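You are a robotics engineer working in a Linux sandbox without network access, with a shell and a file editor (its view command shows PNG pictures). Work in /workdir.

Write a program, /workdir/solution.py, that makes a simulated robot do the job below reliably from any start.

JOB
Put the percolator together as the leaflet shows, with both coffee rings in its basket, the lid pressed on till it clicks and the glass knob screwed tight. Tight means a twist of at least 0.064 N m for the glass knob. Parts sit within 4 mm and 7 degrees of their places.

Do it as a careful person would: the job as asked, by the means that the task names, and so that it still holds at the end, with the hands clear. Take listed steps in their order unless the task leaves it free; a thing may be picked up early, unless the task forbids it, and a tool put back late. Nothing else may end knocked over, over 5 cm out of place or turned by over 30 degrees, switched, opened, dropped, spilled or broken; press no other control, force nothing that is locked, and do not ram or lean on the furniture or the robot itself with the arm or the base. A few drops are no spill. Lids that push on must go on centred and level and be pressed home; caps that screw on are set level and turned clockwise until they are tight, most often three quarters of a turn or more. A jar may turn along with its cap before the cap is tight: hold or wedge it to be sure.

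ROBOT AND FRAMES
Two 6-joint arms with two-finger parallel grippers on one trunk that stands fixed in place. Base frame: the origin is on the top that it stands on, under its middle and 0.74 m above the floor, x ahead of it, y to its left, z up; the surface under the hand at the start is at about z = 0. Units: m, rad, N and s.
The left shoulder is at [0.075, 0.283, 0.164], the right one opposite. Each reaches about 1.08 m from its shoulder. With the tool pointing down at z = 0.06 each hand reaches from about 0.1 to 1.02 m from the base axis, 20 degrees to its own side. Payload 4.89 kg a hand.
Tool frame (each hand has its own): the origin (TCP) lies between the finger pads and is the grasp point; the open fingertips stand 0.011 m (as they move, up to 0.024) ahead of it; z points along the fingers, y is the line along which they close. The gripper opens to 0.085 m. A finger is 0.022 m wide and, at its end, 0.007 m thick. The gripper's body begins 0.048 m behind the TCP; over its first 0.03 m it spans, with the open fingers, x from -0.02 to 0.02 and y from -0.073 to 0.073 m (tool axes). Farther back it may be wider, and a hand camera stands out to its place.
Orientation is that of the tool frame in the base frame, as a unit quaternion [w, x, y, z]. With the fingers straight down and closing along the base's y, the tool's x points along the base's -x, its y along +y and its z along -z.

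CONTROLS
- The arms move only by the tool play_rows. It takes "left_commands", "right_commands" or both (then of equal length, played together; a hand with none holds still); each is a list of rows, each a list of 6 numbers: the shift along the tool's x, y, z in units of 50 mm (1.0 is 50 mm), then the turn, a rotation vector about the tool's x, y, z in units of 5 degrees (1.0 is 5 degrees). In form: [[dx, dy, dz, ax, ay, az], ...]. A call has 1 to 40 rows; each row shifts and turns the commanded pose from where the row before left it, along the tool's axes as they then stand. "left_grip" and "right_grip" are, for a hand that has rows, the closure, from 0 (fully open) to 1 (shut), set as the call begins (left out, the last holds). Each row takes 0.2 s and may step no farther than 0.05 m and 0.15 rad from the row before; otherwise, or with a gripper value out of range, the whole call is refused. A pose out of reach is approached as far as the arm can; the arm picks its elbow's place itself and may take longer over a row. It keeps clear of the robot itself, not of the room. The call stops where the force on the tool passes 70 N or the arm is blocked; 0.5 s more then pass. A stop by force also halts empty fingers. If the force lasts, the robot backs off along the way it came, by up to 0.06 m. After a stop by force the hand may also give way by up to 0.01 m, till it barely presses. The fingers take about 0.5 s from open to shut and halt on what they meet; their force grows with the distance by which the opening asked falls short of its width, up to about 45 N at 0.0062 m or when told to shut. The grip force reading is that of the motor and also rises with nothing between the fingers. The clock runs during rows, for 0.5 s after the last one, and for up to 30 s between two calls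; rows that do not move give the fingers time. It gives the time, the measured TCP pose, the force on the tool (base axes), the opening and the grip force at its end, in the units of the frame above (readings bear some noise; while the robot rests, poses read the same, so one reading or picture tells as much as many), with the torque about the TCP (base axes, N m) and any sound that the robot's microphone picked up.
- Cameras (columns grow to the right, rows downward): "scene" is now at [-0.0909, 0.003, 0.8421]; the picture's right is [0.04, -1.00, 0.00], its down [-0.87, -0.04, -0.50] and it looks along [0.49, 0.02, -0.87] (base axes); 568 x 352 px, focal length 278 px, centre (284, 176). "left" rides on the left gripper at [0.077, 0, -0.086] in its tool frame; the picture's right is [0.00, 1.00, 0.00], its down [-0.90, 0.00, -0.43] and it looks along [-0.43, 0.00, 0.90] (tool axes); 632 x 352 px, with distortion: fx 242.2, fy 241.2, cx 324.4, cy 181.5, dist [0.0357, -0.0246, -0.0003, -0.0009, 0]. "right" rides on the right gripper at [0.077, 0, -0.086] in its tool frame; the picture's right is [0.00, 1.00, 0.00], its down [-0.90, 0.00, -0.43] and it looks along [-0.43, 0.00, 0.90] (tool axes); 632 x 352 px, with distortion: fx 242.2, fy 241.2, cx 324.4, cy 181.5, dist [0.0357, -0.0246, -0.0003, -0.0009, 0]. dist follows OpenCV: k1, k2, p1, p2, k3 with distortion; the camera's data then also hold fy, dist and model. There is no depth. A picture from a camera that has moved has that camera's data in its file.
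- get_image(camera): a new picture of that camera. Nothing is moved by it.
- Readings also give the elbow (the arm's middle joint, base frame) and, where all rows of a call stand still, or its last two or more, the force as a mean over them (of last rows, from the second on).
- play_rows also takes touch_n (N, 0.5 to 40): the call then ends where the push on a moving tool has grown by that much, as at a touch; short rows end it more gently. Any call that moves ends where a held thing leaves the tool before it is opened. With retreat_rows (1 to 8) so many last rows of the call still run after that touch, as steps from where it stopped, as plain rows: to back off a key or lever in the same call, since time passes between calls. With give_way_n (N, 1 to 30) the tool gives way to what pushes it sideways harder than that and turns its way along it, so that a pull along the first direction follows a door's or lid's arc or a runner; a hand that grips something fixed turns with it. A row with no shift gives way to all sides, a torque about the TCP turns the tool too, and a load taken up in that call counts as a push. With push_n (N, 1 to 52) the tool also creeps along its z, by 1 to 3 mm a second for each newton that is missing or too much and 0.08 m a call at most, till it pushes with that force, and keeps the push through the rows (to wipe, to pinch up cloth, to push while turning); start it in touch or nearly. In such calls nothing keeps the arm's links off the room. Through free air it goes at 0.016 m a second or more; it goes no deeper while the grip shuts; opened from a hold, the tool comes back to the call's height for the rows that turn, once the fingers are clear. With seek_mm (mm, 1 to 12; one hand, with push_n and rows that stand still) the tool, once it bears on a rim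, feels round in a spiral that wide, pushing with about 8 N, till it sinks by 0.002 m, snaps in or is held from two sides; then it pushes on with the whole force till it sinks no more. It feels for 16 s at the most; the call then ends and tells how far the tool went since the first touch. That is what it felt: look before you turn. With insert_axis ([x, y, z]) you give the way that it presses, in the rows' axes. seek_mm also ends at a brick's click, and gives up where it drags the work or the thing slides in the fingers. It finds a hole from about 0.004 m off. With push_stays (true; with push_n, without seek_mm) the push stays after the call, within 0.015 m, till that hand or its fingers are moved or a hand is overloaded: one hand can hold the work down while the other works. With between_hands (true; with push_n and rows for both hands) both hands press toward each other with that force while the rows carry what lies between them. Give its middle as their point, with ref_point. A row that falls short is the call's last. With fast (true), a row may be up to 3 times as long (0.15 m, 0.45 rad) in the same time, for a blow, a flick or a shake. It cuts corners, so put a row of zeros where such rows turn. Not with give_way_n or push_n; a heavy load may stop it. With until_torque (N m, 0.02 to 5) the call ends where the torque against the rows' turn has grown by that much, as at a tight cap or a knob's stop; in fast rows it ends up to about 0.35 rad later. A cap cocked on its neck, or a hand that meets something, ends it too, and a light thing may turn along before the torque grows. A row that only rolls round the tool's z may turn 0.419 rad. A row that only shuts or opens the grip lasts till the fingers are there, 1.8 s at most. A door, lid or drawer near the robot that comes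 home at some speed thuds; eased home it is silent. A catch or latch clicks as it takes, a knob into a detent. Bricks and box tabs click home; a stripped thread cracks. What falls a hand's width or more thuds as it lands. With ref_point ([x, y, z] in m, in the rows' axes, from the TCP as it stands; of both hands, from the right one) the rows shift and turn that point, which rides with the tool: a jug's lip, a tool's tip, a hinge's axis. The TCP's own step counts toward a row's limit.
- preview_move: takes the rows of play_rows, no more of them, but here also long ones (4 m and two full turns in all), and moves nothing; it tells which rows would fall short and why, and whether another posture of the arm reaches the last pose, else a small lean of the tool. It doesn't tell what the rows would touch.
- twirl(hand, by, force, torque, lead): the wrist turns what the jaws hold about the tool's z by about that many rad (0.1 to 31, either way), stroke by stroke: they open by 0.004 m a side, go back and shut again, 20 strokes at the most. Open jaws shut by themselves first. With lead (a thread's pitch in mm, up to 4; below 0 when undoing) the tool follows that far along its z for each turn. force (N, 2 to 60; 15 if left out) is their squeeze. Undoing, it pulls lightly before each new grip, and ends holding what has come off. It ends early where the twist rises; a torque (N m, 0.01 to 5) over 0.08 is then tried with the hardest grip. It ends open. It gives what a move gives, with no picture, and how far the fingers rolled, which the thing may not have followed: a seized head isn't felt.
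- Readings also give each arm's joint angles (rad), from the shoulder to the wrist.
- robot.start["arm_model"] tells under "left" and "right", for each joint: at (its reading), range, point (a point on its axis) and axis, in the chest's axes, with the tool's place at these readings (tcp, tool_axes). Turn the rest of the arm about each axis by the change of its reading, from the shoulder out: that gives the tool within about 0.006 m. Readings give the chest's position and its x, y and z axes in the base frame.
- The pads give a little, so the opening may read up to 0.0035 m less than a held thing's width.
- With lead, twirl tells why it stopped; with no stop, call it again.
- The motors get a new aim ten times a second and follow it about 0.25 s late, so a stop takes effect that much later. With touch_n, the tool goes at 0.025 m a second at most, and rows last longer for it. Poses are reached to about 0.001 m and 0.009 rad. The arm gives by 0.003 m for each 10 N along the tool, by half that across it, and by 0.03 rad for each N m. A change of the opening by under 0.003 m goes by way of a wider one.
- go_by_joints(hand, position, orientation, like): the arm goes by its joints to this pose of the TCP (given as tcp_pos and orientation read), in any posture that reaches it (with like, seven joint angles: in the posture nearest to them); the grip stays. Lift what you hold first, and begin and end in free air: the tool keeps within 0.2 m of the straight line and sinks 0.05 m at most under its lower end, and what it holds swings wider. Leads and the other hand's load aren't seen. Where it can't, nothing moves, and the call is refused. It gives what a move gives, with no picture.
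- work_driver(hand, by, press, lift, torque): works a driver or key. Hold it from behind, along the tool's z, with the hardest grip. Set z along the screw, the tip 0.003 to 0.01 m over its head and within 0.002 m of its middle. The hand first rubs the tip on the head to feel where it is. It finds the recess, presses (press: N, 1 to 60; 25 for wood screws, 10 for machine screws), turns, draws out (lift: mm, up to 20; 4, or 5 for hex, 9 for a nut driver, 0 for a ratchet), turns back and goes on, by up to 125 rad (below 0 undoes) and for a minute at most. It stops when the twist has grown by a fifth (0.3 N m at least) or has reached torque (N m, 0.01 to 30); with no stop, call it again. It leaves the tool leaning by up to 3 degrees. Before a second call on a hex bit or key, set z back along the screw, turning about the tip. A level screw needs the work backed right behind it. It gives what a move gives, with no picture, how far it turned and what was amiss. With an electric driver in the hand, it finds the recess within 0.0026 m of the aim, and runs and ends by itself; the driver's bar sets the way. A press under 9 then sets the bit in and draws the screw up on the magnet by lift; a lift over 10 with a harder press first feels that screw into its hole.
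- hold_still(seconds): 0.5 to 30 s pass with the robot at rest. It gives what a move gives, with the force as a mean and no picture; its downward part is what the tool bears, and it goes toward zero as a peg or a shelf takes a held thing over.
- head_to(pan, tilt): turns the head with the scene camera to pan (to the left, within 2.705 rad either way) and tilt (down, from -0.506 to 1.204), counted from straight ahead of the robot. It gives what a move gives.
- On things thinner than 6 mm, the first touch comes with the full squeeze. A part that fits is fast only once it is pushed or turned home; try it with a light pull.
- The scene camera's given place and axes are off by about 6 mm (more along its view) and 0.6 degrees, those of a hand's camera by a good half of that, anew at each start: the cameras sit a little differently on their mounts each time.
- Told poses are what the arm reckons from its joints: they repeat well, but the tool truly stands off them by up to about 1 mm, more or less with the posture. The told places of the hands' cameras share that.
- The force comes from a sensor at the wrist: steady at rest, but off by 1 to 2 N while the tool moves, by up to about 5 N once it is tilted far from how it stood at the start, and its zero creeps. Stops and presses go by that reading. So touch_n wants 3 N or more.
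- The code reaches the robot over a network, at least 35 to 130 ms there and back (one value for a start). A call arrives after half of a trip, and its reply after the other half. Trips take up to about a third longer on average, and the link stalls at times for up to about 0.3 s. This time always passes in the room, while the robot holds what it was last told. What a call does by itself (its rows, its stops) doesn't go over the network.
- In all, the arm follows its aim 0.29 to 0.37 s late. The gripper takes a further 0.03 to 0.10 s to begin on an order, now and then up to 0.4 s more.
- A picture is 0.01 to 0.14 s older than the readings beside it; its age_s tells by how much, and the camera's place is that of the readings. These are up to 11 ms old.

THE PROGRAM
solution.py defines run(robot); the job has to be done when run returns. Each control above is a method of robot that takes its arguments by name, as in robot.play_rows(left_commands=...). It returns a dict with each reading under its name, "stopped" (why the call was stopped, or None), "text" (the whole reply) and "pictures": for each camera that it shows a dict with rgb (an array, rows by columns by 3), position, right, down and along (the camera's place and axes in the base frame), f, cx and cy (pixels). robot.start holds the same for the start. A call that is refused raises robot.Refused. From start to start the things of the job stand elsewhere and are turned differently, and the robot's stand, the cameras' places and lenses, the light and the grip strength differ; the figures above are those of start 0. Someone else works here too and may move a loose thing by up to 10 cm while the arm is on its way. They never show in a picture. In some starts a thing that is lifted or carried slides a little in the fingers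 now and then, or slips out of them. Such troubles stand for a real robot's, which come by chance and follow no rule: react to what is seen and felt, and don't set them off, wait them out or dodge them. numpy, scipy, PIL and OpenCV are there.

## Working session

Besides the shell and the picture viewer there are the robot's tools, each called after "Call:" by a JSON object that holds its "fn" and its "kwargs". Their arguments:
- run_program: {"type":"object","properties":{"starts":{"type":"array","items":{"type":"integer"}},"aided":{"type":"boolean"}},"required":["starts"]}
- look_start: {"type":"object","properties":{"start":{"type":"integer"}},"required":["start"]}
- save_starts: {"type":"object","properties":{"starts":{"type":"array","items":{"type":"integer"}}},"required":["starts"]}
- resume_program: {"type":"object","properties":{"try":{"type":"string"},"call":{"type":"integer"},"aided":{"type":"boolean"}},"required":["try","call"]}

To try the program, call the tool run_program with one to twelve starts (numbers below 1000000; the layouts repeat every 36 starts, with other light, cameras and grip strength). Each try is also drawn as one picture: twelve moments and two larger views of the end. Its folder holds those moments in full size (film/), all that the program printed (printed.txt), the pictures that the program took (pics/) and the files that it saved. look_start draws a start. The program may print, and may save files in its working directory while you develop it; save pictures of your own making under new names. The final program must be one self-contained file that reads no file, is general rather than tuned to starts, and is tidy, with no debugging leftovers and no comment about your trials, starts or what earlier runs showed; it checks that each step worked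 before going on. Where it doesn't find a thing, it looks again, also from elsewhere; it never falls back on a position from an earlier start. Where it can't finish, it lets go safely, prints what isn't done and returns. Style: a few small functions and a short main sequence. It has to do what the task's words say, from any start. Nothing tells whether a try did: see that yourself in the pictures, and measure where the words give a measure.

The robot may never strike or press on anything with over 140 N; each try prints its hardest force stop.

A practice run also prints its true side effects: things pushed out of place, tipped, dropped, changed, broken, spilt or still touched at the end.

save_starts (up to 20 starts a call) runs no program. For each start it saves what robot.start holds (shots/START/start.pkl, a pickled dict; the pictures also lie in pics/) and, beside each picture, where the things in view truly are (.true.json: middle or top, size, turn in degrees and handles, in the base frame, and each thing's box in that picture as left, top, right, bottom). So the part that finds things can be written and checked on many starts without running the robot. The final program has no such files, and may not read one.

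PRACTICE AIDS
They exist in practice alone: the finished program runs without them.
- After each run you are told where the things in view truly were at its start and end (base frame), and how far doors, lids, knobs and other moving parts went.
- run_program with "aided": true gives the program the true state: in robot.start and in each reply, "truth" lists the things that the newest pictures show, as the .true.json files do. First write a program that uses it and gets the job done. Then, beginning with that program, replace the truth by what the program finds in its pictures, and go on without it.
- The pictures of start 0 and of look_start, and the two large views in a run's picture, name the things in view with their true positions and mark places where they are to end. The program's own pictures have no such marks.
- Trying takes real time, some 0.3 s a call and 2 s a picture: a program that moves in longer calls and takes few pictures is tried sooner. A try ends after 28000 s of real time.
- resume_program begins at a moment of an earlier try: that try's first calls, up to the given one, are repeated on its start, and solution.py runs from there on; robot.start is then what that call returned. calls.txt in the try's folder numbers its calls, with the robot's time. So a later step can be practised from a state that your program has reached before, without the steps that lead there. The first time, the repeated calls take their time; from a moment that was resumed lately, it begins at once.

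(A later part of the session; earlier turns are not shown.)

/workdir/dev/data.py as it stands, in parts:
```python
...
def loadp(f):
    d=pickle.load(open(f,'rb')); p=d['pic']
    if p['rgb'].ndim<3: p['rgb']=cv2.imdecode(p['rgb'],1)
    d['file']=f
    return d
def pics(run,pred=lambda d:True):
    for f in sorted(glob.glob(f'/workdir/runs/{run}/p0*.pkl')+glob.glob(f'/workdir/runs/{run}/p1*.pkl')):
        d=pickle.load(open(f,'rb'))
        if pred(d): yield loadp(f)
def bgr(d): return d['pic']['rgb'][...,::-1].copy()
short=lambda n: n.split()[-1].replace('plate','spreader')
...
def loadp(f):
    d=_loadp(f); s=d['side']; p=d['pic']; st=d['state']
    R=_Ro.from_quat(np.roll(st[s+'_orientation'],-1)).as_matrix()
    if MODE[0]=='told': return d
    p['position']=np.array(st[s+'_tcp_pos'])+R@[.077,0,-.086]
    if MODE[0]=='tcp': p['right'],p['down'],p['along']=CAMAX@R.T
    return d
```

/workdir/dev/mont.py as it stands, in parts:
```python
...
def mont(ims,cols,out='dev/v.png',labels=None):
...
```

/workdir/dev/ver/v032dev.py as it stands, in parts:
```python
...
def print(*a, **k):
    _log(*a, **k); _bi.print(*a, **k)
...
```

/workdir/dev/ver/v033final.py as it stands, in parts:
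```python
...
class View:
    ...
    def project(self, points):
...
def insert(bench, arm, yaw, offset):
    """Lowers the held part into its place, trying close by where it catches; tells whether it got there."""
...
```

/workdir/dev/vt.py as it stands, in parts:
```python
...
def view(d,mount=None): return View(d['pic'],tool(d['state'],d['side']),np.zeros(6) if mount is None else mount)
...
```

Call:
{"fn": "run_program", "kwargs": {"starts": [200,201,202,203,204,205,206,207,208,209,210,211]}}

```text
start 200: the program ran to its end; ended at 952 s after 521 calls; force stops 0; side effects: none; picture: runs/033_start200/film.png
truly, at the start (base frame, m): percolator pot middle [0.272, -0.129, 0.08], turned -168.0 degrees; pump stem middle [0.353, 0.103, 0.084], turned 167.0 degrees; basket spring middle [0.261, 0.281, 0.01], turned -12.0 degrees; coffee basket middle [0.16, 0.144, 0.027], turned 119.0 degrees; coffee filter ring middle [0.454, 0.183, 0.011], turned 11.0 degrees; coffee filter ring middle [0.341, 0.23, 0.011], turned 40.0 degrees; spreader plate middle [0.45, -0.112, 0.011], turned 153.0 degrees; percolator lid middle [0.357, -0.451, 0.019], turned 166.0 degrees; glass knob middle [0.223, -0.328, 0.016], turned -9.0 degrees; percolator leaflet middle [0.653, 0.025, 0.133], turned -92.0 degrees
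truly, at the end (base frame, m): percolator pot middle [0.274, -0.128, 0.08], turned -168.0 degrees; spreader plate middle [0.289, -0.125, 0.147], turned -179.0 degrees; percolator lid middle [0.289, -0.124, 0.171], turned 130.0 degrees; glass knob middle [0.289, -0.124, 0.199], turned 17.0 degrees
The percolator is put together.

start 201: the program ran to its end; ended at 844 s after 499 calls; force stops 0; side effects: none; picture: runs/033_start201/film.png
truly, at the start (base frame, m): percolator pot middle [0.135, -0.125, 0.08], turned -89.0 degrees; pump stem middle [0.211, 0.228, 0.084], turned -163.0 degrees; coffee basket middle [0.328, 0.366, 0.027], turned -18.0 degrees; coffee filter ring middle [0.219, 0.356, 0.011], turned 89.0 degrees; coffee filter ring middle [0.357, 0.065, 0.011], turned 57.0 degrees; spreader plate middle [0.234, -0.309, 0.011], turned -122.0 degrees; percolator lid middle [0.565, -0.345, 0.019], turned 24.0 degrees; glass knob middle [0.507, -0.147, 0.016], turned -151.0 degrees; percolator leaflet middle [0.649, -0.002, 0.133], turned -91.0 degrees
truly, at the end (base frame, m): percolator pot middle [0.135, -0.123, 0.08], turned -91.0 degrees; pump stem middle [0.136, -0.108, 0.088], turned 4.0 degrees; coffee basket middle [0.135, -0.109, 0.115], turned 76.0 degrees; coffee filter ring middle [0.135, -0.108, 0.125], turned 128.0 degrees; coffee filter ring middle [0.136, -0.108, 0.103], turned 124.0 degrees; spreader plate middle [0.135, -0.109, 0.147], turned -144.0 degrees; percolator lid middle [0.136, -0.108, 0.171], turned 3.0 degrees; glass knob middle [0.136, -0.108, 0.199], turned -136.0 degrees
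The percolator is put together.

start 202: the program ran to its end; ended at 800 s after 465 calls; force stops 0; side effects: none; picture: runs/033_start202/film.png
truly, at the start (base frame, m): percolator pot middle [0.304, -0.019, 0.08], turned -62.0 degrees; pump stem middle [0.194, 0.18, 0.084], turned 77.0 degrees; coffee basket middle [0.4, 0.259, 0.027], turned 98.0 degrees; coffee filter ring middle [0.416, 0.157, 0.011], turned 98.0 degrees; coffee filter ring middle [0.271, 0.459, 0.011], turned -92.0 degrees; spreader plate middle [0.124, -0.121, 0.011], turned 47.0 degrees; percolator lid middle [0.314, -0.349, 0.019], turned 1.0 degrees; percolator leaflet middle [0.578, 0.061, 0.133], turned -93.0 degrees
truly, at the end (base frame, m): percolator pot middle [0.305, -0.017, 0.08], turned -64.0 degrees; pump stem middle [0.299, -0.003, 0.088], turned -144.0 degrees; coffee basket middle [0.298, -0.003, 0.115], turned 159.0 degrees; coffee filter ring middle [0.299, -0.004, 0.103], turned 162.0 degrees; coffee filter ring middle [0.298, -0.004, 0.125], turned -97.0 degrees; spreader plate middle [0.299, -0.004, 0.147], turned -165.0 degrees; percolator lid middle [0.298, -0.003, 0.171], turned -71.0 degrees; glass knob middle [0.298, -0.003, 0.199], turned -50.0 degrees; percolator leaflet middle [0.578, 0.061, 0.133], turned -93.0 degrees
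The percolator is put together.

start 203: the program ran to its end; ended at 795 s after 491 calls; force stops 0; side effects: none; picture: runs/033_start203/film.png
truly, at the start (base frame, m): percolator pot middle [0.16, 0.089, 0.08], turned -3.0 degrees; pump stem middle [-0.004, 0.231, 0.085], turned 34.0 degrees; coffee basket middle [0.437, 0.38, 0.027], turned -142.0 degrees; coffee filter ring middle [0.229, 0.331, 0.011], turned 63.0 degrees; spreader plate middle [0.296, -0.176, 0.011], turned -4.0 degrees; percolator lid middle [0.353, 0.005, 0.019], turned -103.0 degrees; percolator leaflet middle [0.59, 0.006, 0.133], turned -91.0 degrees
truly, at the end (base frame, m): percolator pot middle [0.16, 0.09, 0.08], turned -7.0 degrees; pump stem middle [0.146, 0.092, 0.088], turned 140.0 degrees; spreader plate middle [0.145, 0.092, 0.147], turned -94.0 degrees; percolator lid middle [0.145, 0.092, 0.171], turned -67.0 degrees; glass knob middle [0.145, 0.092, 0.2], turned 146.0 degrees
The percolator is put together.

start 204: the program ran to its end; ended at 712 s after 416 calls; force stops 0; side effects: none; picture: runs/033_start204/film.png
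truly, at the start (base frame, m): percolator pot middle [0.348, 0.074, 0.08], turned 167.0 degrees; pump stem middle [0.18, 0.085, 0.084], turned 87.0 degrees; basket spring middle [0.359, 0.235, 0.01], turned -23.0 degrees; coffee basket middle [0.469, 0.399, 0.027], turned 172.0 degrees; coffee filter ring middle [0.29, 0.229, 0.011], turned 58.0 degrees; coffee filter ring middle [0.358, 0.46, 0.011], turned -114.0 degrees; spreader plate middle [0.12, -0.055, 0.011], turned 24.0 degrees; percolator lid middle [0.344, -0.199, 0.019], turned 98.0 degrees; glass knob middle [0.052, -0.243, 0.016], turned 67.0 degrees; percolator leaflet middle [0.579, 0.021, 0.133], turned -89.0 degrees
truly, at the end (base frame, m): percolator pot middle [0.348, 0.074, 0.08], turned 166.0 degrees; pump stem middle [0.363, 0.071, 0.088], turned -26.0 degrees; coffee basket middle [0.362, 0.07, 0.115], turned -78.0 degrees; coffee filter ring middle [0.363, 0.071, 0.103], turned -164.0 degrees; coffee filter ring middle [0.363, 0.072, 0.125], turned -47.0 degrees; spreader plate middle [0.363, 0.07, 0.147], turned 155.0 degrees; percolator lid middle [0.363, 0.071, 0.171], turned -7.0 degrees; glass knob middle [0.363, 0.071, 0.199], turned 30.0 degrees; percolator leaflet middle [0.579, 0.021, 0.133], turned -89.0 degrees
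The percolator is put together.

start 205: the program ran to its end; ended at 705 s after 437 calls; force stops 0; side effects: none; picture: runs/033_start205/film.png
truly, at the start (base frame, m): percolator pot middle [0.344, -0.083, 0.08], turned 80.0 degrees; pump stem middle [0.036, 0.151, 0.084], turned -163.0 degrees; coffee basket middle [0.267, 0.093, 0.027], turned 44.0 degrees; coffee filter ring middle [0.28, 0.206, 0.011], turned 108.0 degrees; coffee filter ring middle [0.287, 0.35, 0.011], turned 165.0 degrees; spreader plate middle [0.11, -0.084, 0.011], turned -127.0 degrees; percolator lid middle [0.475, -0.297, 0.019], turned 85.0 degrees; glass knob middle [0.22, -0.335, 0.016], turned 113.0 degrees; percolator leaflet middle [0.564, 0.089, 0.133], turned -91.0 degrees
truly, at the end (base frame, m): percolator pot middle [0.344, -0.082, 0.08], turned 80.0 degrees; pump stem middle [0.342, -0.095, 0.088], turned 7.0 degrees; coffee basket middle [0.342, -0.095, 0.115], turned -165.0 degrees; coffee filter ring middle [0.342, -0.098, 0.103], turned -126.0 degrees; coffee filter ring middle [0.342, -0.097, 0.125], turned -164.0 degrees; spreader plate middle [0.342, -0.096, 0.147], turned 4.0 degrees; percolator lid middle [0.342, -0.097, 0.171], turned 39.0 degrees; glass knob middle [0.342, -0.097, 0.199], turned 145.0 degrees; percolator leaflet middle [0.564, 0.089, 0.133], turned -91.0 degrees
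The percolator is put together.

start 206: the program ran to its end; ended at 817 s after 471 calls; force stops 0; side effects: none; picture: runs/033_start206/film.png
truly, at the start (base frame, m): percolator pot middle [0.31, -0.045, 0.08], turned -142.0 degrees; pump stem middle [0.303, 0.158, 0.084], turned 87.0 degrees; basket spring middle [0.259, 0.367, 0.01], turned -18.0 degrees; coffee basket middle [0.412, 0.125, 0.027], turned 92.0 degrees; coffee filter ring middle [0.192, 0.118, 0.011], turned 174.0 degrees; coffee filter ring middle [0.084, 0.214, 0.011], turned 173.0 degrees; spreader plate middle [0.105, -0.166, 0.011], turned 120.0 degrees; percolator lid middle [0.346, -0.283, 0.019], turned -116.0 degrees; glass knob middle [0.249, -0.398, 0.016], turned -42.0 degrees; percolator leaflet middle [0.602, -0.055, 0.133], turned -87.0 degrees
truly, at the end (base frame, m): percolator pot middle [0.31, -0.043, 0.08], turned -144.0 degrees; pump stem middle [0.322, -0.034, 0.088], turned -167.0 degrees; coffee basket middle [0.322, -0.035, 0.115], turned 171.0 degrees; coffee filter ring middle [0.322, -0.036, 0.103], turned -40.0 degrees; coffee filter ring middle [0.322, -0.034, 0.125], turned -29.0 degrees; spreader plate middle [0.322, -0.035, 0.147], turned -97.0 degrees; percolator lid middle [0.322, -0.034, 0.171], turned 153.0 degrees; glass knob middle [0.322, -0.034, 0.199], turned 36.0 degrees; percolator leaflet middle [0.602, -0.055, 0.133], turned -87.0 degrees
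The percolator is put together.

start 207: the program ran to its end; ended at 691 s after 413 calls; force stops 0; side effects: none; picture: runs/033_start207/film.png
truly, at the start (base frame, m): percolator pot middle [0.204, -0.036, 0.08], turned 109.0 degrees; pump stem middle [0.189, 0.203, 0.084], turned -175.0 degrees; basket spring middle [0.36, 0.061, 0.01], turned -160.0 degrees; coffee basket middle [0.36, 0.304, 0.027], turned 135.0 degrees; coffee filter ring middle [0.383, 0.141, 0.011], turned 89.0 degrees; coffee filter ring middle [0.3, 0.437, 0.011], turned 113.0 degrees; spreader plate middle [0.227, -0.402, 0.011], turned 166.0 degrees; percolator lid middle [0.409, -0.153, 0.019], turned -161.0 degrees; glass knob middle [0.347, -0.298, 0.016], turned -66.0 degrees; percolator leaflet middle [0.609, 0.052, 0.133], turned -90.0 degrees
truly, at the end (base frame, m): percolator pot middle [0.206, -0.034, 0.08], turned 106.0 degrees; pump stem middle [0.209, -0.047, 0.088], turned -52.0 degrees; coffee basket middle [0.21, -0.047, 0.115], turned -158.0 degrees; coffee filter ring middle [0.211, -0.048, 0.103], turned 151.0 degrees; coffee filter ring middle [0.209, -0.049, 0.125], turned 116.0 degrees; percolator lid middle [0.21, -0.048, 0.171], turned 143.0 degrees; glass knob middle [0.21, -0.048, 0.199], turned -48.0 degrees; percolator leaflet middle [0.609, 0.052, 0.133], turned -90.0 degrees
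The percolator is put together.

start 208: the program ran to its end; ended at 693 s after 427 calls; force stops 0; side effects: none; picture: runs/033_start208/film.png
truly, at the start (base frame, m): percolator pot middle [0.362, -0.036, 0.08], turned -29.0 degrees; pump stem middle [0.364, 0.154, 0.084], turned 160.0 degrees; basket spring middle [0.502, 0.344, 0.01], turned 65.0 degrees; coffee basket middle [0.42, 0.275, 0.027], turned 8.0 degrees; coffee filter ring middle [0.19, 0.098, 0.011], turned -121.0 degrees; coffee filter ring middle [0.267, 0.282, 0.011], turned -166.0 degrees; spreader plate middle [0.356, -0.199, 0.011], turned 90.0 degrees; percolator lid middle [0.443, -0.371, 0.019], turned -168.0 degrees; glass knob middle [0.163, -0.091, 0.016], turned -25.0 degrees; percolator leaflet middle [0.655, -0.085, 0.133], turned -90.0 degrees
truly, at the end (base frame, m): percolator pot middle [0.362, -0.035, 0.08], turned -28.0 degrees; spreader plate middle [0.349, -0.028, 0.147], turned -15.0 degrees; percolator lid middle [0.349, -0.028, 0.171], turned 88.0 degrees; glass knob middle [0.349, -0.028, 0.199], turned -62.0 degrees; percolator leaflet middle [0.655, -0.085, 0.133], turned -90.0 degrees
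The percolator is put together.

start 209: the program ran to its end; ended at 600 s after 386 calls; force stops 0; side effects: none; picture: runs/033_start209/film.png
truly, at the start (base frame, m): percolator pot middle [0.238, 0.093, 0.08], turned 166.0 degrees; pump stem middle [0.433, 0.076, 0.084], turned -100.0 degrees; basket spring middle [0.395, 0.355, 0.01], turned -179.0 degrees; coffee basket middle [0.426, 0.212, 0.027], turned 78.0 degrees; coffee filter ring middle [0.241, 0.298, 0.011], turned -39.0 degrees; coffee filter ring middle [0.398, 0.473, 0.011], turned 25.0 degrees; spreader plate middle [0.263, -0.264, 0.011], turned -50.0 degrees; percolator lid middle [0.378, -0.091, 0.019], turned 94.0 degrees; glass knob middle [0.371, -0.295, 0.016], turned 14.0 degrees; percolator leaflet middle [0.631, 0.019, 0.133], turned -85.0 degrees
truly, at the end (base frame, m): percolator pot middle [0.239, 0.095, 0.08], turned 166.0 degrees; pump stem middle [0.253, 0.092, 0.088], turned -87.0 degrees; coffee basket middle [0.254, 0.091, 0.115], turned 127.0 degrees; coffee filter ring middle [0.253, 0.091, 0.103], turned 11.0 degrees; coffee filter ring middle [0.253, 0.091, 0.125], turned 61.0 degrees; percolator lid middle [0.253, 0.091, 0.171], turned 19.0 degrees; glass knob middle [0.253, 0.091, 0.199], turned 43.0 degrees
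The percolator is put together.

start 210: the program ran to its end; ended at 645 s after 383 calls; force stops 0; side effects: none; picture: runs/033_start210/film.png
truly, at the start (base frame, m): percolator pot middle [0.181, -0.026, 0.08], turned 163.0 degrees; pump stem middle [0.357, 0.259, 0.084], turned 106.0 degrees; basket spring middle [0.444, 0.25, 0.01], turned -161.0 degrees; coffee basket middle [0.2, 0.378, 0.027], turned 47.0 degrees; coffee filter ring middle [0.323, 0.122, 0.011], turned 150.0 degrees; coffee filter ring middle [0.318, 0.389, 0.011], turned 65.0 degrees; spreader plate middle [0.432, -0.281, 0.011], turned -39.0 degrees; percolator lid middle [0.418, -0.07, 0.019], turned 169.0 degrees; glass knob middle [0.229, -0.235, 0.016], turned 24.0 degrees; percolator leaflet middle [0.642, -0.041, 0.133], turned -95.0 degrees
truly, at the end (base frame, m): percolator pot middle [0.18, -0.025, 0.08], turned 163.0 degrees; pump stem middle [0.195, -0.03, 0.088], turned -178.0 degrees; coffee basket middle [0.194, -0.03, 0.115], turned 71.0 degrees; coffee filter ring middle [0.195, -0.03, 0.103], turned -136.0 degrees; coffee filter ring middle [0.195, -0.03, 0.125], turned 107.0 degrees; spreader plate middle [0.195, -0.03, 0.147], turned -94.0 degrees; percolator lid middle [0.195, -0.029, 0.171], turned 144.0 degrees; glass knob middle [0.195, -0.029, 0.199], turned 34.0 degrees
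The percolator is put together.

start 211: the program ran to its end; ended at 726 s after 443 calls; force stops 0; side effects: none; picture: runs/033_start211/film.png
truly, at the start (base frame, m): percolator pot middle [0.228, -0.072, 0.08], turned -120.0 degrees; pump stem middle [0.346, 0.158, 0.084], turned -66.0 degrees; basket spring middle [0.418, 0.276, 0.01], turned -17.0 degrees; coffee basket middle [0.418, 0.022, 0.027], turned -33.0 degrees; coffee filter ring middle [0.072, 0.193, 0.011], turned -49.0 degrees; coffee filter ring middle [0.232, 0.378, 0.011], turned -60.0 degrees; spreader plate middle [0.313, -0.401, 0.011], turned 162.0 degrees; percolator lid middle [0.439, -0.227, 0.019], turned -14.0 degrees; glass knob middle [0.276, -0.286, 0.016], turned 101.0 degrees; percolator leaflet middle [0.634, 0.011, 0.133], turned -88.0 degrees
truly, at the end (base frame, m): percolator pot middle [0.227, -0.069, 0.08], turned -124.0 degrees; pump stem middle [0.235, -0.057, 0.088], turned 25.0 degrees; coffee basket middle [0.236, -0.057, 0.115], turned -40.0 degrees; coffee filter ring middle [0.236, -0.056, 0.125], turned 84.0 degrees; coffee filter ring middle [0.236, -0.056, 0.103], turned -41.0 degrees; percolator lid middle [0.236, -0.057, 0.171], turned -70.0 degrees; glass knob middle [0.236, -0.057, 0.199], turned 111.0 degrees
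The percolator is put together.
```

```bash
cd /workdir; cmp solution.py dev/ver/v033final.py && echo same; ls runs/033_start203 runs/033_start203/film; ls runs/033_start203/pics | tail -5; tail -30 runs/033_start203/calls.txt | cut -c1-260
```

```text
same
runs/033_start203:
calls.txt
film
film.png
pics
printed.txt
solution.py

runs/033_start203/film:
00_0s.png
01_28s.png
02_62s.png
03_100s.png
04_138s.png
05_185s.png
06_240s.png
07_304s.png
08_379s.png
09_527s.png
10_656s.png
11_795s.png
493_right.png
504_right.json
504_right.png
537_right.json
537_right.png
462 725.7 s play_rows
463 726.8 s play_rows
464 727.9 s play_rows
465 729.5 s play_rows
466 729.6 s preview_move
467 730.9 s play_rows
468 739.6 s play_rows
469 741.1 s play_rows
470 749.7 s play_rows
471 751.2 s play_rows
472 752.3 s play_rows
473 753.4 s play_rows
474 754.4 s play_rows
475 755.5 s play_rows
476 756.6 s play_rows
477 757.7 s play_rows
478 758.9 s play_rows
479 765.4 s play_rows
480 766.9 s play_rows
481 768.4 s play_rows
482 769.8 s play_rows
483 771.3 s play_rows
484 772.8 s play_rows
485 774.4 s play_rows
486 775.8 s play_rows
487 776.9 s play_rows
488 778.4 s play_rows
489 786.9 s play_rows
490 787.0 s get_image
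491 794.5 s play_rows
```

View /workdir/runs/033_start203/film.png

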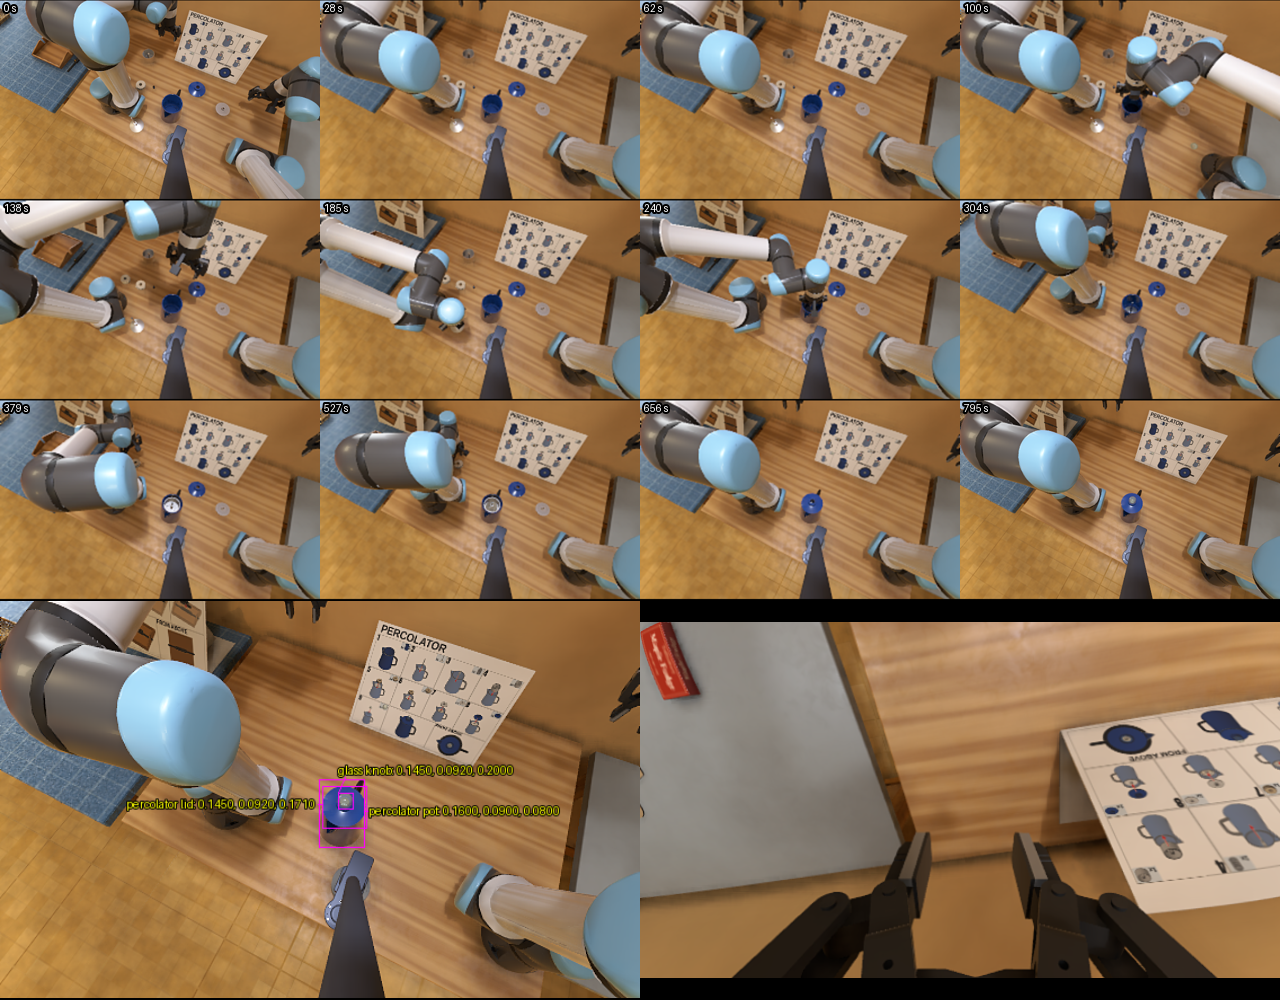

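```bash
cd /workdir; cat > dev/chk.py <<'EOF'
import numpy as np
def run(robot):
    s = robot.start
    side = min(('left', 'right'), key=lambda a: s[a + '_tcp_pos'][2])
    def tell(tag, r):
        t = robot.get_image(camera='scene').get('truth') or []
        d = {x['name'].split()[-1]: x for x in t}
        print(tag, 'tcp', r[side + '_tcp_pos'], 'Tz', r[side + '_wrist_torque'][2], 'Fz', r[side + '_ft_force'][2], 'q6', r[side + '_joint angles'][6],
              *[f"{n} yaw {d[n]['yaw']} z {d[n]['foot_top_z']}" for n in ('knob', 'lid', 'pot') if n in d])
    tell('start', s)
    for i in range(12):
        r = robot.play_rows(**{side + '_commands': [[0, 0, 0, 0, 0, np.degrees(0.05) / 5]] + [[0] * 6] * 3}, push_n=16, push_stays=True)
        tell(i, r)
EOF
cp dev/chk.py solution.py
for s in 200 201 202 203 204 205 206 207 208 209 210 211; do python - <<EOF
L=[l.split() for l in open('/workdir/runs/033_start$s/calls.txt') if l[0].isdigit()]
t=[float(l[1]) for l in L]; d=[round(b-a,1) for a,b in zip(t,t[1:])]
print($s,len(L),d[-16:])
EOF
done
```

```text
200 521 [1.2, 1.2, 1.2, 1.2, 1.2, 1.4, 6.9, 1.6, 1.6, 1.6, 1.6, 1.2, 1.6, 7.4, 0.1, 7.6]
201 499 [1.1, 1.7, 1.2, 6.6, 1.5, 1.5, 1.4, 1.5, 1.5, 1.5, 1.5, 1.0, 1.5, 8.5, 0.1, 7.5]
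202 465 [1.2, 1.2, 1.2, 1.1, 1.2, 1.8, 1.4, 6.6, 1.6, 1.5, 1.6, 1.2, 1.6, 7.3, 0.2, 7.6]
203 491 [1.1, 1.1, 1.2, 6.5, 1.5, 1.5, 1.4, 1.5, 1.5, 1.6, 1.4, 1.1, 1.5, 8.5, 0.1, 7.5]
204 416 [1.1, 1.8, 1.3, 6.5, 1.5, 1.5, 1.5, 1.5, 1.5, 1.5, 1.6, 1.1, 1.5, 8.5, 0.1, 7.5]
205 437 [1.1, 1.1, 1.1, 1.7, 1.3, 9.8, 1.5, 1.5, 1.5, 1.4, 1.5, 1.1, 1.5, 7.3, 0.0, 7.6]
206 471 [1.6, 1.2, 1.2, 1.2, 1.2, 1.2, 1.2, 1.4, 6.6, 1.6, 1.6, 1.2, 1.6, 7.4, 0.2, 7.6]
207 413 [1.1, 1.2, 1.3, 6.6, 1.6, 1.5, 1.6, 1.6, 1.5, 1.6, 1.6, 1.1, 1.6, 8.6, 0.1, 7.6]
208 427 [1.4, 1.1, 1.0, 1.1, 1.0, 1.1, 1.7, 1.2, 6.6, 1.4, 1.5, 1.0, 1.5, 7.3, 0.0, 7.5]
209 386 [1.0, 1.1, 1.0, 1.1, 1.0, 1.1, 1.2, 7.1, 1.4, 1.5, 1.5, 1.0, 1.5, 7.2, 0.1, 7.5]
210 383 [1.1, 1.3, 1.1, 1.2, 1.8, 1.4, 6.5, 1.6, 1.5, 1.6, 1.6, 1.1, 1.6, 7.4, 0.1, 7.6]
211 443 [1.1, 1.0, 1.3, 6.6, 1.5, 1.5, 1.5, 1.5, 1.4, 1.5, 1.5, 1.1, 1.5, 8.5, 0.0, 7.6]
```

Call:
{"fn": "resume_program", "kwargs": {"try": "runs/033_start203", "call": 479, "aided": true}}

```text
start 203: the program ran to its end; ended at 784 s after 25 calls; force stops 0; side effects: perk knob is still touched; picture: runs/034_start203/film.png
truly, at the start (base frame, m): percolator pot middle [0.16, 0.089, 0.08], turned -3.0 degrees; pump stem middle [-0.004, 0.231, 0.085], turned 34.0 degrees; coffee basket middle [0.437, 0.38, 0.027], turned -142.0 degrees; coffee filter ring middle [0.229, 0.331, 0.011], turned 63.0 degrees; spreader plate middle [0.296, -0.176, 0.011], turned -4.0 degrees; percolator lid middle [0.353, 0.005, 0.019], turned -103.0 degrees; percolator leaflet middle [0.59, 0.006, 0.133], turned -91.0 degrees
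truly, at the end (base frame, m): percolator pot middle [0.16, 0.09, 0.08], turned -10.0 degrees; coffee basket middle [0.145, 0.092, 0.115], turned -114.0 degrees; spreader plate middle [0.145, 0.092, 0.147], turned -97.0 degrees; percolator lid middle [0.145, 0.092, 0.171], turned -76.0 degrees; glass knob middle [0.145, 0.092, 0.199], turned 137.0 degrees
start tcp [0.1449, 0.091, 0.2222] Tz -0.1 Fz 0.2 q6 1.269 knob yaw 164.0 z [0.183, 0.216] lid yaw -58.0 z [0.152, 0.19] pot yaw -3.0 z [0.0, 0.16]
0 tcp [0.1449, 0.0912, 0.2221] Tz 0.11 Fz 14.6 q6 1.309 knob yaw 162.0 z [0.183, 0.216] lid yaw -58.0 z [0.152, 0.19] pot yaw -3.0 z [0.0, 0.16]
1 tcp [0.1449, 0.0912, 0.2221] Tz 0.12 Fz 14.5 q6 1.361 knob yaw 159.0 z [0.183, 0.216] lid yaw -58.0 z [0.152, 0.19] pot yaw -3.0 z [0.0, 0.16]
2 tcp [0.1449, 0.0913, 0.2221] Tz 0.14 Fz 14.7 q6 1.408 knob yaw 156.0 z [0.183, 0.216] lid yaw -58.0 z [0.152, 0.19] pot yaw -3.0 z [0.0, 0.16]
3 tcp [0.1451, 0.0916, 0.2219] Tz 0.17 Fz 13.8 q6 1.459 knob yaw 154.0 z [0.183, 0.216] lid yaw -59.0 z [0.152, 0.19] pot yaw -4.0 z [0.0, 0.16]
4 tcp [0.1455, 0.0917, 0.2218] Tz 0.16 Fz 15.7 q6 1.504 knob yaw 151.0 z [0.183, 0.216] lid yaw -62.0 z [0.152, 0.19] pot yaw -5.0 z [0.0, 0.16]
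5 tcp [0.1451, 0.0919, 0.2217] Tz 0.16 Fz 15.7 q6 1.557 knob yaw 149.0 z [0.183, 0.216] lid yaw -64.0 z [0.152, 0.19] pot yaw -6.0 z [0.0, 0.16]
6 tcp [0.1454, 0.0919, 0.2215] Tz 0.16 Fz 16.0 q6 1.611 knob yaw 147.0 z [0.183, 0.216] lid yaw -66.0 z [0.152, 0.19] pot yaw -6.0 z [0.0, 0.16]
7 tcp [0.1455, 0.0917, 0.2214] Tz 0.16 Fz 16.6 q6 1.662 lid yaw -68.0 z [0.152, 0.19] pot yaw -7.0 z [0.0, 0.16]
8 tcp [0.1453, 0.092, 0.2214] Tz 0.14 Fz 16.6 q6 1.71 lid yaw -71.0 z [0.152, 0.19] pot yaw -8.0 z [0.0, 0.16]
9 tcp [0.1452, 0.0917, 0.2213] Tz 0.18 Fz 16.2 q6 1.759 lid yaw -73.0 z [0.152, 0.19] pot yaw -10.0 z [0.0, 0.16]
10 tcp [0.1452, 0.0918, 0.221] Tz 0.15 Fz 16.1 q6 1.808 lid yaw -75.0 z [0.152, 0.19] pot yaw -10.0 z [0.0, 0.16]
11 tcp [0.1452, 0.0916, 0.2206] Tz 0.14 Fz 15.8 q6 1.861 lid yaw -76.0 z [0.152, 0.19] pot yaw -10.0 z [0.0, 0.16]
```

```bash
cd /workdir; cp dev/ver/v033final.py solution.py; cat dev/slides.py; grep -l "left the tool" runs/02[5-9]*/log.txt runs/03*/log.txt | while read f; do grep "left the tool" $f | sed "s#^#$(dirname $f | cut -d/ -f2) #" | cut -c1-190; done
```

```text
import pickle,glob,sys,re,numpy as np
sys.path.insert(0,'/workdir/dev')
from data import short
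for d in sorted(sum([glob.glob(f'/workdir/runs/{p}*') for p in sys.argv[1:]],[])):
    tr=pickle.load(open(d+'/trace.pkl','rb')); last=None; out=[]; t0=None
    for e in tr:
        m=re.search(r'fit_part\[(.*?)\]',e['where'])
        if not m: continue
        name=m[1].split()[-1]; r=e['r']; s=e['side']
        p=np.array(r[s+'_tcp_pos'])
        ts=[t for t in r.get('truth') or [] if short(t['name'])==name]
        if 'take>grip' in e['where'] and r[s+'_grasp_force']>5: t0=r['t']; last=None; dist=0; pp=p; side=s
        if t0 is None or s!=side: continue
        if 'let_go' in e['where'] or 'press' in e['where'] or 'screw' in e['where']: t0=None; continue
        dist+=np.linalg.norm(p-pp); pp=p
        if not ts: continue
        t=min(ts,key=lambda t:np.linalg.norm(np.array(t['centre'])-p)); dz=np.linalg.norm(np.array(t['centre'])-p)
        if last is not None and abs(dz-last[0])>.0024: out.append(f"{name} {(dz-last[0])*1000:.0f}mm {e['where'].split(']>')[1][:22]} t {last[1]-t0:.1f}-{r['t']-t0:.1f}")
        last=(dz,r['t'])
    if out: print(d.split('/')[-1],*out,sep=' | ')
025_start32    #320 t=503.1 fit_part[lid]>set_down>travel [0.1399, -0.1676, 0.3358] w=0.0 ['heard: thud'] the held thing left the tool; the commanded p
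025_start33    #317 t=494.6 fit_part[lid]>hover>travel [0.4843, -0.118, 0.3362] w=0.0 ['heard: thud'] the held thing left the tool; the commanded p
025_start36    #195 t=345.4 fit_part[spring]>set_down>travel [0.4251, 0.4834, 0.1954] w=0.0 ['heard: thud'] the held thing left the tool; the commanded p
025_start57    #175 t=295.1 fit_part[basket]>hover>travel [0.3276, 0.3643, 0.0902] w=0.0  the held thing left the tool; the commanded p
026_start40    #363 t=532.4 fit_part[knob]>set_down>carry>travel [0.0991, -0.1655, 0.2585] w=0.0 ['heard: thud'] the held thing left the tool; the commanded p
027_start40    #205 t=324.3 fit_part[first ring]>hover>travel [0.1222, 0.1523, 0.2507] w=0.0 ['heard: thud'] the held thing left the tool; the commanded p
027_start49    #176 t=293.8 fit_part[basket]>set_down>travel [0.3654, 0.3995, 0.0905] w=0.0  the held thing left the tool; the commanded p
027_start54    #197 t=337.5 fit_part[basket]>hover>travel [0.3168, 0.3497, 0.2716] w=0.0  the held thing left the tool; the commanded p
027_start56    #114 t=200.6 fit_part[stem]>hover>travel [0.3531, -0.0478, 0.3802] w=0.0 ['heard: thud'] the held thing left the tool; the commanded p
028_start58    #264 t=407.4 fit_part[second ring]>set_down>travel [0.3659, 0.4604, 0.0604] w=0.0  the held thing left the tool; the commanded p
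028_start6    #208 t=364.3 fit_part[basket]>hover>travel [0.3533, 0.2272, 0.2801] w=0.0 ['heard: thud'] the held thing left the tool; the commanded p
028_start67    #175 t=298.7 fit_part[basket]>hover>travel [0.3932, -0.0067, 0.2803] w=0.0 ['heard: thud'] the held thing left the tool; the commanded p
030_start71    #173 t=288.3 fit_part[basket]>take>grasp>move [0.3666, 0.4568, 0.0897] w=0.0  the held thing left the tool; the commanded p
030_start73    #145 t=240.5 fit_part[spring]>set_down>travel [0.3646, 0.3791, 0.0629] w=0.0  the held thing left the tool; the commanded p
030_start73    #387 t=626.3 fit_part[lid]>hover>travel [0.3716, -0.2742, 0.2644] w=0.0  the held thing left the tool; the commanded p
030_start78    #349 t=538.0 fit_part[knob]>take>grasp>move [0.463, -0.2521, 0.0684] w=0.0  the held thing left the tool; the commanded p
031_start84    #325 t=526.6 fit_part[spreader]>set_down>travel [0.3156, -0.2751, 0.0642] w=0.0  the held thing left the tool; the commanded p
031_start84    #424 t=700.3 fit_part[lid]>hover>travel [0.4071, -0.0779, 0.3364] w=0.0  the held thing left the tool; the commanded p
031_start87    #319 t=502.8 fit_part[lid]>take>grasp>move [0.3602, -0.2429, 0.0808] w=0.0  the held thing left the tool; the commanded p
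032_start102    #176 t=290.1 fit_part[basket]>set_down>travel [0.3168, 0.2718, 0.1097] w=0.0  the held thing left the tool; the commanded p
032_start103    #345 t=541.8 fit_part[lid]>take>grasp>move [0.4398, -0.2258, 0.0809] w=0.0  the held thing left the tool; the commanded p
032_start103    #386 t=622.8 fit_part[lid]>hover>travel [0.4174, -0.1984, 0.2714] w=0.0  the held thing left the tool; the commanded p
032_start94    #114 t=190.7 fit_part[stem]>hover>travel [0.2183, 0.1415, 0.38] w=0.0 ['heard: thud'] the held thing left the tool; the commanded p
032_start96    #361 t=598.4 fit_part[knob]>set_down>travel [0.142, -0.1353, 0.0684] w=0.0  the held thing left the tool; the commanded p
```

```bash
cd /workdir; for s in 200 201 202 203 204 205 206 207 208 209 210 211; do echo $s $(ls runs/033_start$s/pics/*.png | wc -l) $(grep -c get_image runs/033_start$s/calls.txt) $(cat runs/033_start$s/printed.txt | head -3); done; cat runs/033_start200/pics/$(ls runs/033_start200/pics | grep json | tail -1); cat dev/show.py; cat dev/tr.py
```

```text
200 125 122 The percolator is put together.
201 112 109 The percolator is put together.
202 102 99 The percolator is put together.
203 105 102 The percolator is put together.
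204 96 93 The percolator is put together.
205 89 86 The percolator is put together.
206 102 99 The percolator is put together.
207 86 83 The percolator is put together.
208 96 93 The percolator is put together.
209 83 80 The percolator is put together.
210 83 80 The percolator is put together.
211 99 96 The percolator is put together.
{"position": [0.3653, -0.1148, 0.3513], "right": [0.0998, -0.995, -0.0032], "down": [-0.8967, -0.0914, 0.4331], "along": [-0.4313, -0.0404, -0.9014], "f": 242.2, "cx": 324.4, "cy": 181.5, "fy": 241.2, "dist": [0.0357, -0.0246, -0.0003, -0.0009, 0], "model": "radial", "age_s": 0.112}import sys; sys.path.insert(0,'/workdir/dev')
from data import *; from mont import mont
ims=[];lab=[]
for a in sys.argv[1:]:
    run,ns=a.split(':')
    for n in ns.split(','):
        ims.append(bgr(loadp(f'/workdir/runs/{run}/p{int(n):04d}.pkl'))); lab.append(f'{run} {n}')
mont(ims,2,labels=lab)
import sys,pickle,numpy as np
sys.path.insert(0,'/workdir/dev')
from data import *
def moves(run,name):
    tr=pickle.load(open(f'/workdir/runs/{run}/trace.pkl','rb')); last=None
    for e in tr:
        t=[t for t in e['r'].get('truth') or [] if short(t['name'])==name]
        if t:
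            c=np.array(t[0]['centre'])
            if last is None or np.abs(c-last).max()>.0015:
                r=e['r']; s=e['side']; print(e['n'],e['where'],s,r[s+'_tcp_pos'],r[s+'_ft_force'],'->',c,t[0]['yaw'],t[0]['tilt']); last=c
def span(run,a,b,name=None):
    for e in pickle.load(open(f'/workdir/runs/{run}/trace.pkl','rb')):
        if a<=e['n']<=b:
            r=e['r']; s=e['side']; print(e['n'],e['where'][-34:],s[0],r[s+'_tcp_pos'],r[s+'_ft_force'],r[s+'_opening'],r[s+'_grasp_force'],(r['stopped'] or '')[:20],e['heard'] or '',[(t['centre'],t['tilt']) for t in r.get('truth') or [] if short(t['name'])==name])
if __name__=='__main__':
    if sys.argv[2].isdigit(): span(sys.argv[1],int(sys.argv[2]),int(sys.argv[3]),*sys.argv[4:])
    else: moves(sys.argv[1],sys.argv[2])
```

```bash
cd /workdir; sed -n '/#361/,$p' runs/032_start96/log.txt | cut -c1-170 | head -24; echo; sed -n '/#424/,$p' runs/031_start84/log.txt | cut -c1-170 | head -24; cat dev/data.py dev/mont.py dev/vt.py
```

```text
   #361 t=598.4 fit_part[knob]>set_down>travel [0.142, -0.1353, 0.0684] w=0.0  the held thing left the tool; the commanded p
#363 set_down right -> None at [0.1453, -0.1235, 0.1176] top 0.118
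#384 locate -> {pot:[0.362, 0.0709], knob:[0.1685, -0.143]}
   #384 handle at 165
#386 plan_grasp right knob -> (0.534, 0)
   #390 see approach knob h 0.218 s 0.80 q 0.60 shift 1.2 err [-1.7, -0.5] z -0.006 tilt 90
   #392 see approach knob h 0.129 s 0.76 q 0.51 shift 0.5 err [-1.3, -0.1] z -0.006 tilt 90
   #394 see approach knob h 0.079 s 0.62 q 0.48 shift 0.9 err [-0.7, 0.5] z -0.006 tilt 90
#401 take knob -> (right, 0.000175)
   #405 see hover lid h 0.259 s 0.73 q 0.65 shift 0.3 err [-0.0, 0.4] z 0.152 tilt 0
#406 hover right -> 3.486
   #411 t=694.2 fit_part[knob]>insert>feel>move [0.3619, 0.0709, 0.2271] w=0.0358  the force on the tool changed by as much as w
#411 insert right -> True tcp [0.3619, 0.0709, 0.2271] torque [0.0, 0.01, 0.03]
   #414 t=697.6 fit_part[knob]>screw_knob>roll [0.3621, 0.0712, 0.2267] w=0.0358  the torque grew by the amount asked; the comm
#442 tighten right -> False
#451 screw_knob right -> False tcp [0.3624, 0.0714, 0.2213] torque [-0.02, 0.03, 0.01]
Stopped: the knob does not get tight. Not in place: knob

   #424 t=700.3 fit_part[lid]>hover>travel [0.4071, -0.0779, 0.3364] w=0.0  the held thing left the tool; the commanded p
#424 hover right -> None
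#426 set_down right -> None at [0.4087, -0.0798, 0.3867] top 0.387
#447 locate -> {pot:[0.3282, -0.0667], knob:[0.1317, -0.156]}
   #447 handle at 135
#469 locate -> {pot:[0.3283, -0.0666], knob:[0.1317, -0.1562], lid:[0.4506, -0.0754]}
   #469 handle at 135
#470 plan_grasp right lid -> None
#470 plan_grasp left lid -> None
#470 take lid -> None
#491 locate -> {pot:[0.3282, -0.0667], knob:[0.1322, -0.1562]}
   #491 handle at 135
#513 locate -> {pot:[0.3283, -0.0667], knob:[0.1319, -0.1561]}
   #513 handle at 135
#535 locate -> {pot:[0.3283, -0.0668], knob:[0.1312, -0.1564]}
   #535 handle at 135
Stopped: cannot find the lid. Not in place: lid, knob
import pickle,glob,cv2,numpy as np,sys
sys.path.insert(0,'/workdir/dev')
def loadp(f):
    d=pickle.load(open(f,'rb')); p=d['pic']
    if p['rgb'].ndim<3: p['rgb']=cv2.imdecode(p['rgb'],1)
    d['file']=f
    return d
def pics(run,pred=lambda d:True):
    for f in sorted(glob.glob(f'/workdir/runs/{run}/p0*.pkl')+glob.glob(f'/workdir/runs/{run}/p1*.pkl')):
        d=pickle.load(open(f,'rb'))
        if pred(d): yield loadp(f)
def bgr(d): return d['pic']['rgb'][...,::-1].copy()
short=lambda n: n.split()[-1].replace('plate','spreader')
import json
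def layout(s):
    out=[]
    for f in sorted(glob.glob(f'/workdir/shots/{s}/pics/*.true.json')):
        T=json.load(open(f))
        T=T if isinstance(T,list) else [v for v in T.values() if isinstance(v,list) and v and isinstance(v[0],dict)][0] if any(isinstance(v,list) and v and isinstance(v[0],dict) for v in T.values()) else []
        for t in T:
            c=t.get('centre') or t.get('middle')
            if not any(o['name']==t['name'] and np.allclose(o['centre'],c,atol=.002) for o in out): out.append(dict(t,centre=c))
    return out
def potxy(t):
    y=np.radians(t['yaw']); return np.array(t['centre'][:2])-0.0147*np.array([np.cos(y),np.sin(y)])
RUNS=[f'016_start{s}' for s in (1,23,21,2)]+[f'017_start{s}' for s in range(3,13)]
def target(d,name):
    """truth entry of the part that the picture is about"""
    s=d['side']; p=np.array(d['state'][s+'_tcp_pos']); c=[t for t in d['truth'] if short(t['name'])==name]
    if not c: return None
    ref=d['pic']['position'] if d['tag'].startswith('top') else p
    return min(c,key=lambda t:np.linalg.norm((np.array(t['centre'])-ref)*[1,1,0.0 if d['tag'].startswith('top') else .3]))
from scipy.spatial.transform import Rotation as _Ro
_a=np.radians(25.45); CAMAX=np.array([[0,1,0],[-np.cos(_a),0,-np.sin(_a)],[-np.sin(_a),0,np.cos(_a)]])
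MODE=['tcp']
_loadp=loadp
def loadp(f):
    d=_loadp(f); s=d['side']; p=d['pic']; st=d['state']
    R=_Ro.from_quat(np.roll(st[s+'_orientation'],-1)).as_matrix()
    if MODE[0]=='told': return d
    p['position']=np.array(st[s+'_tcp_pos'])+R@[.077,0,-.086]
    if MODE[0]=='tcp': p['right'],p['down'],p['along']=CAMAX@R.T
    return d
import cv2,numpy as np,sys
def mont(ims,cols,out='dev/v.png',labels=None):
    h=max(i.shape[0] for i in ims); w=max(i.shape[1] for i in ims)
    rows=(len(ims)+cols-1)//cols
    m=np.zeros((rows*h,cols*w,3),np.uint8)
    for k,i in enumerate(ims):
        r,c=divmod(k,cols); m[r*h:r*h+i.shape[0],c*w:c*w+i.shape[1]]=i
        if labels: cv2.putText(m,str(labels[k]),(c*w+3,r*h+14),0,0.5,(0,255,0),1)
    cv2.imwrite(out,m)
import sys; sys.path.insert(0,'/workdir/dev')
from data import *
exec(open('/workdir/dev/p_head.py').read()); exec(open('/workdir/dev/p_motion.py').read()); exec(open('/workdir/dev/p_vision.py').read())
np.set_printoptions(precision=2,suppress=True,linewidth=170)
def tool(st,s): return np.array(st[s+'_tcp_pos']),Rotation.from_quat(np.roll(st[s+'_orientation'],-1)).as_matrix()
def view(d,mount=None): return View(d['pic'],tool(d['state'],d['side']),np.zeros(6) if mount is None else mount)
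MOUNTS=pickle.load(open('/workdir/dev/mounts.pkl','rb'))
def truths(ds):
    T={}
    for d in ds:
        for t in d['truth']:
            n=short(t['name']); c=potxy(t) if n=='pot' else np.array(t['centre'][:2])
            if not any(np.hypot(*(c-o))<.01 for o in T.setdefault(n,[])): T[n].append(c)
    return T
```

```bash
cd /workdir; python - <<'EOF'
import sys; sys.path.insert(0,'dev')
from vt import *; from mont import mont
ims=[]
def crop(f,name,half=55):
    d=loadp(f); t=[t for t in d['truth'] if short(t['name'])==name]
    if not t: return
    v=view(d,d['mount']); u=v.project(np.array(t[0]['centre'])).astype(int)
    im=cv2.copyMakeBorder(bgr(d),half,half,half,half,0)[u[1]:u[1]+2*half,u[0]:u[0]+2*half]
    if im.shape[:2]==(2*half,2*half): ims.append(cv2.resize(im,(300,300),interpolation=cv2.INTER_CUBIC)); print(f[-22:],t[0])
for n in (390,392,394): crop(f'runs/032_start96/p{n:04d}.pkl','knob')
for d in list(pics('032_start96',lambda d:'[knob]' in d['where'] and 'approach' in d['where']))[:1]: crop(d['file'],'knob')
k=0
for d in pics('031_start84',lambda d:int(d['state']['t'])>700):
    if k<4 and any(short(t['name'])=='lid' for t in d['truth']): crop(d['file'],'lid'); k+=1
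mont(ims,4)
EOF
```

```text
/032_start96/p0390.pkl {'name': 'glass knob', 'centre': [0.168, -0.143, 0.016], 'size': [0.032, 0.032, 0.032], 'yaw': 83.0, 'tilt': 90, 'foot_top_z': [-0.006, 0.038]}
/032_start96/p0392.pkl {'name': 'glass knob', 'centre': [0.168, -0.143, 0.016], 'size': [0.032, 0.032, 0.032], 'yaw': 83.0, 'tilt': 90, 'foot_top_z': [-0.006, 0.038]}
/032_start96/p0394.pkl {'name': 'glass knob', 'centre': [0.168, -0.143, 0.016], 'size': [0.032, 0.032, 0.032], 'yaw': 83.0, 'tilt': 90, 'foot_top_z': [-0.006, 0.038]}
/032_start96/p0347.pkl {'name': 'glass knob', 'centre': [0.052, -0.243, 0.016], 'size': [0.032, 0.032, 0.032], 'yaw': 67.0, 'tilt': 0, 'foot_top_z': [0.0, 0.033]}
/031_start84/p0428.pkl {'name': 'percolator lid', 'centre': [0.449, -0.079, 0.019], 'size': [0.103, 0.103, 0.038], 'yaw': 142.0, 'tilt': 180, 'foot_top_z': [0.0, 0.038]}
/031_start84/p0430.pkl {'name': 'percolator lid', 'centre': [0.449, -0.079, 0.019], 'size': [0.103, 0.103, 0.038], 'yaw': 142.0, 'tilt': 180, 'foot_top_z': [0.0, 0.038]}
/031_start84/p0432.pkl {'name': 'percolator lid', 'centre': [0.449, -0.079, 0.019], 'size': [0.103, 0.103, 0.038], 'yaw': 142.0, 'tilt': 180, 'foot_top_z': [0.0, 0.038]}
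/031_start84/p0434.pkl {'name': 'percolator lid', 'centre': [0.449, -0.079, 0.019], 'size': [0.103, 0.103, 0.038], 'yaw': 142.0, 'tilt': 180, 'foot_top_z': [0.0, 0.038]}
```

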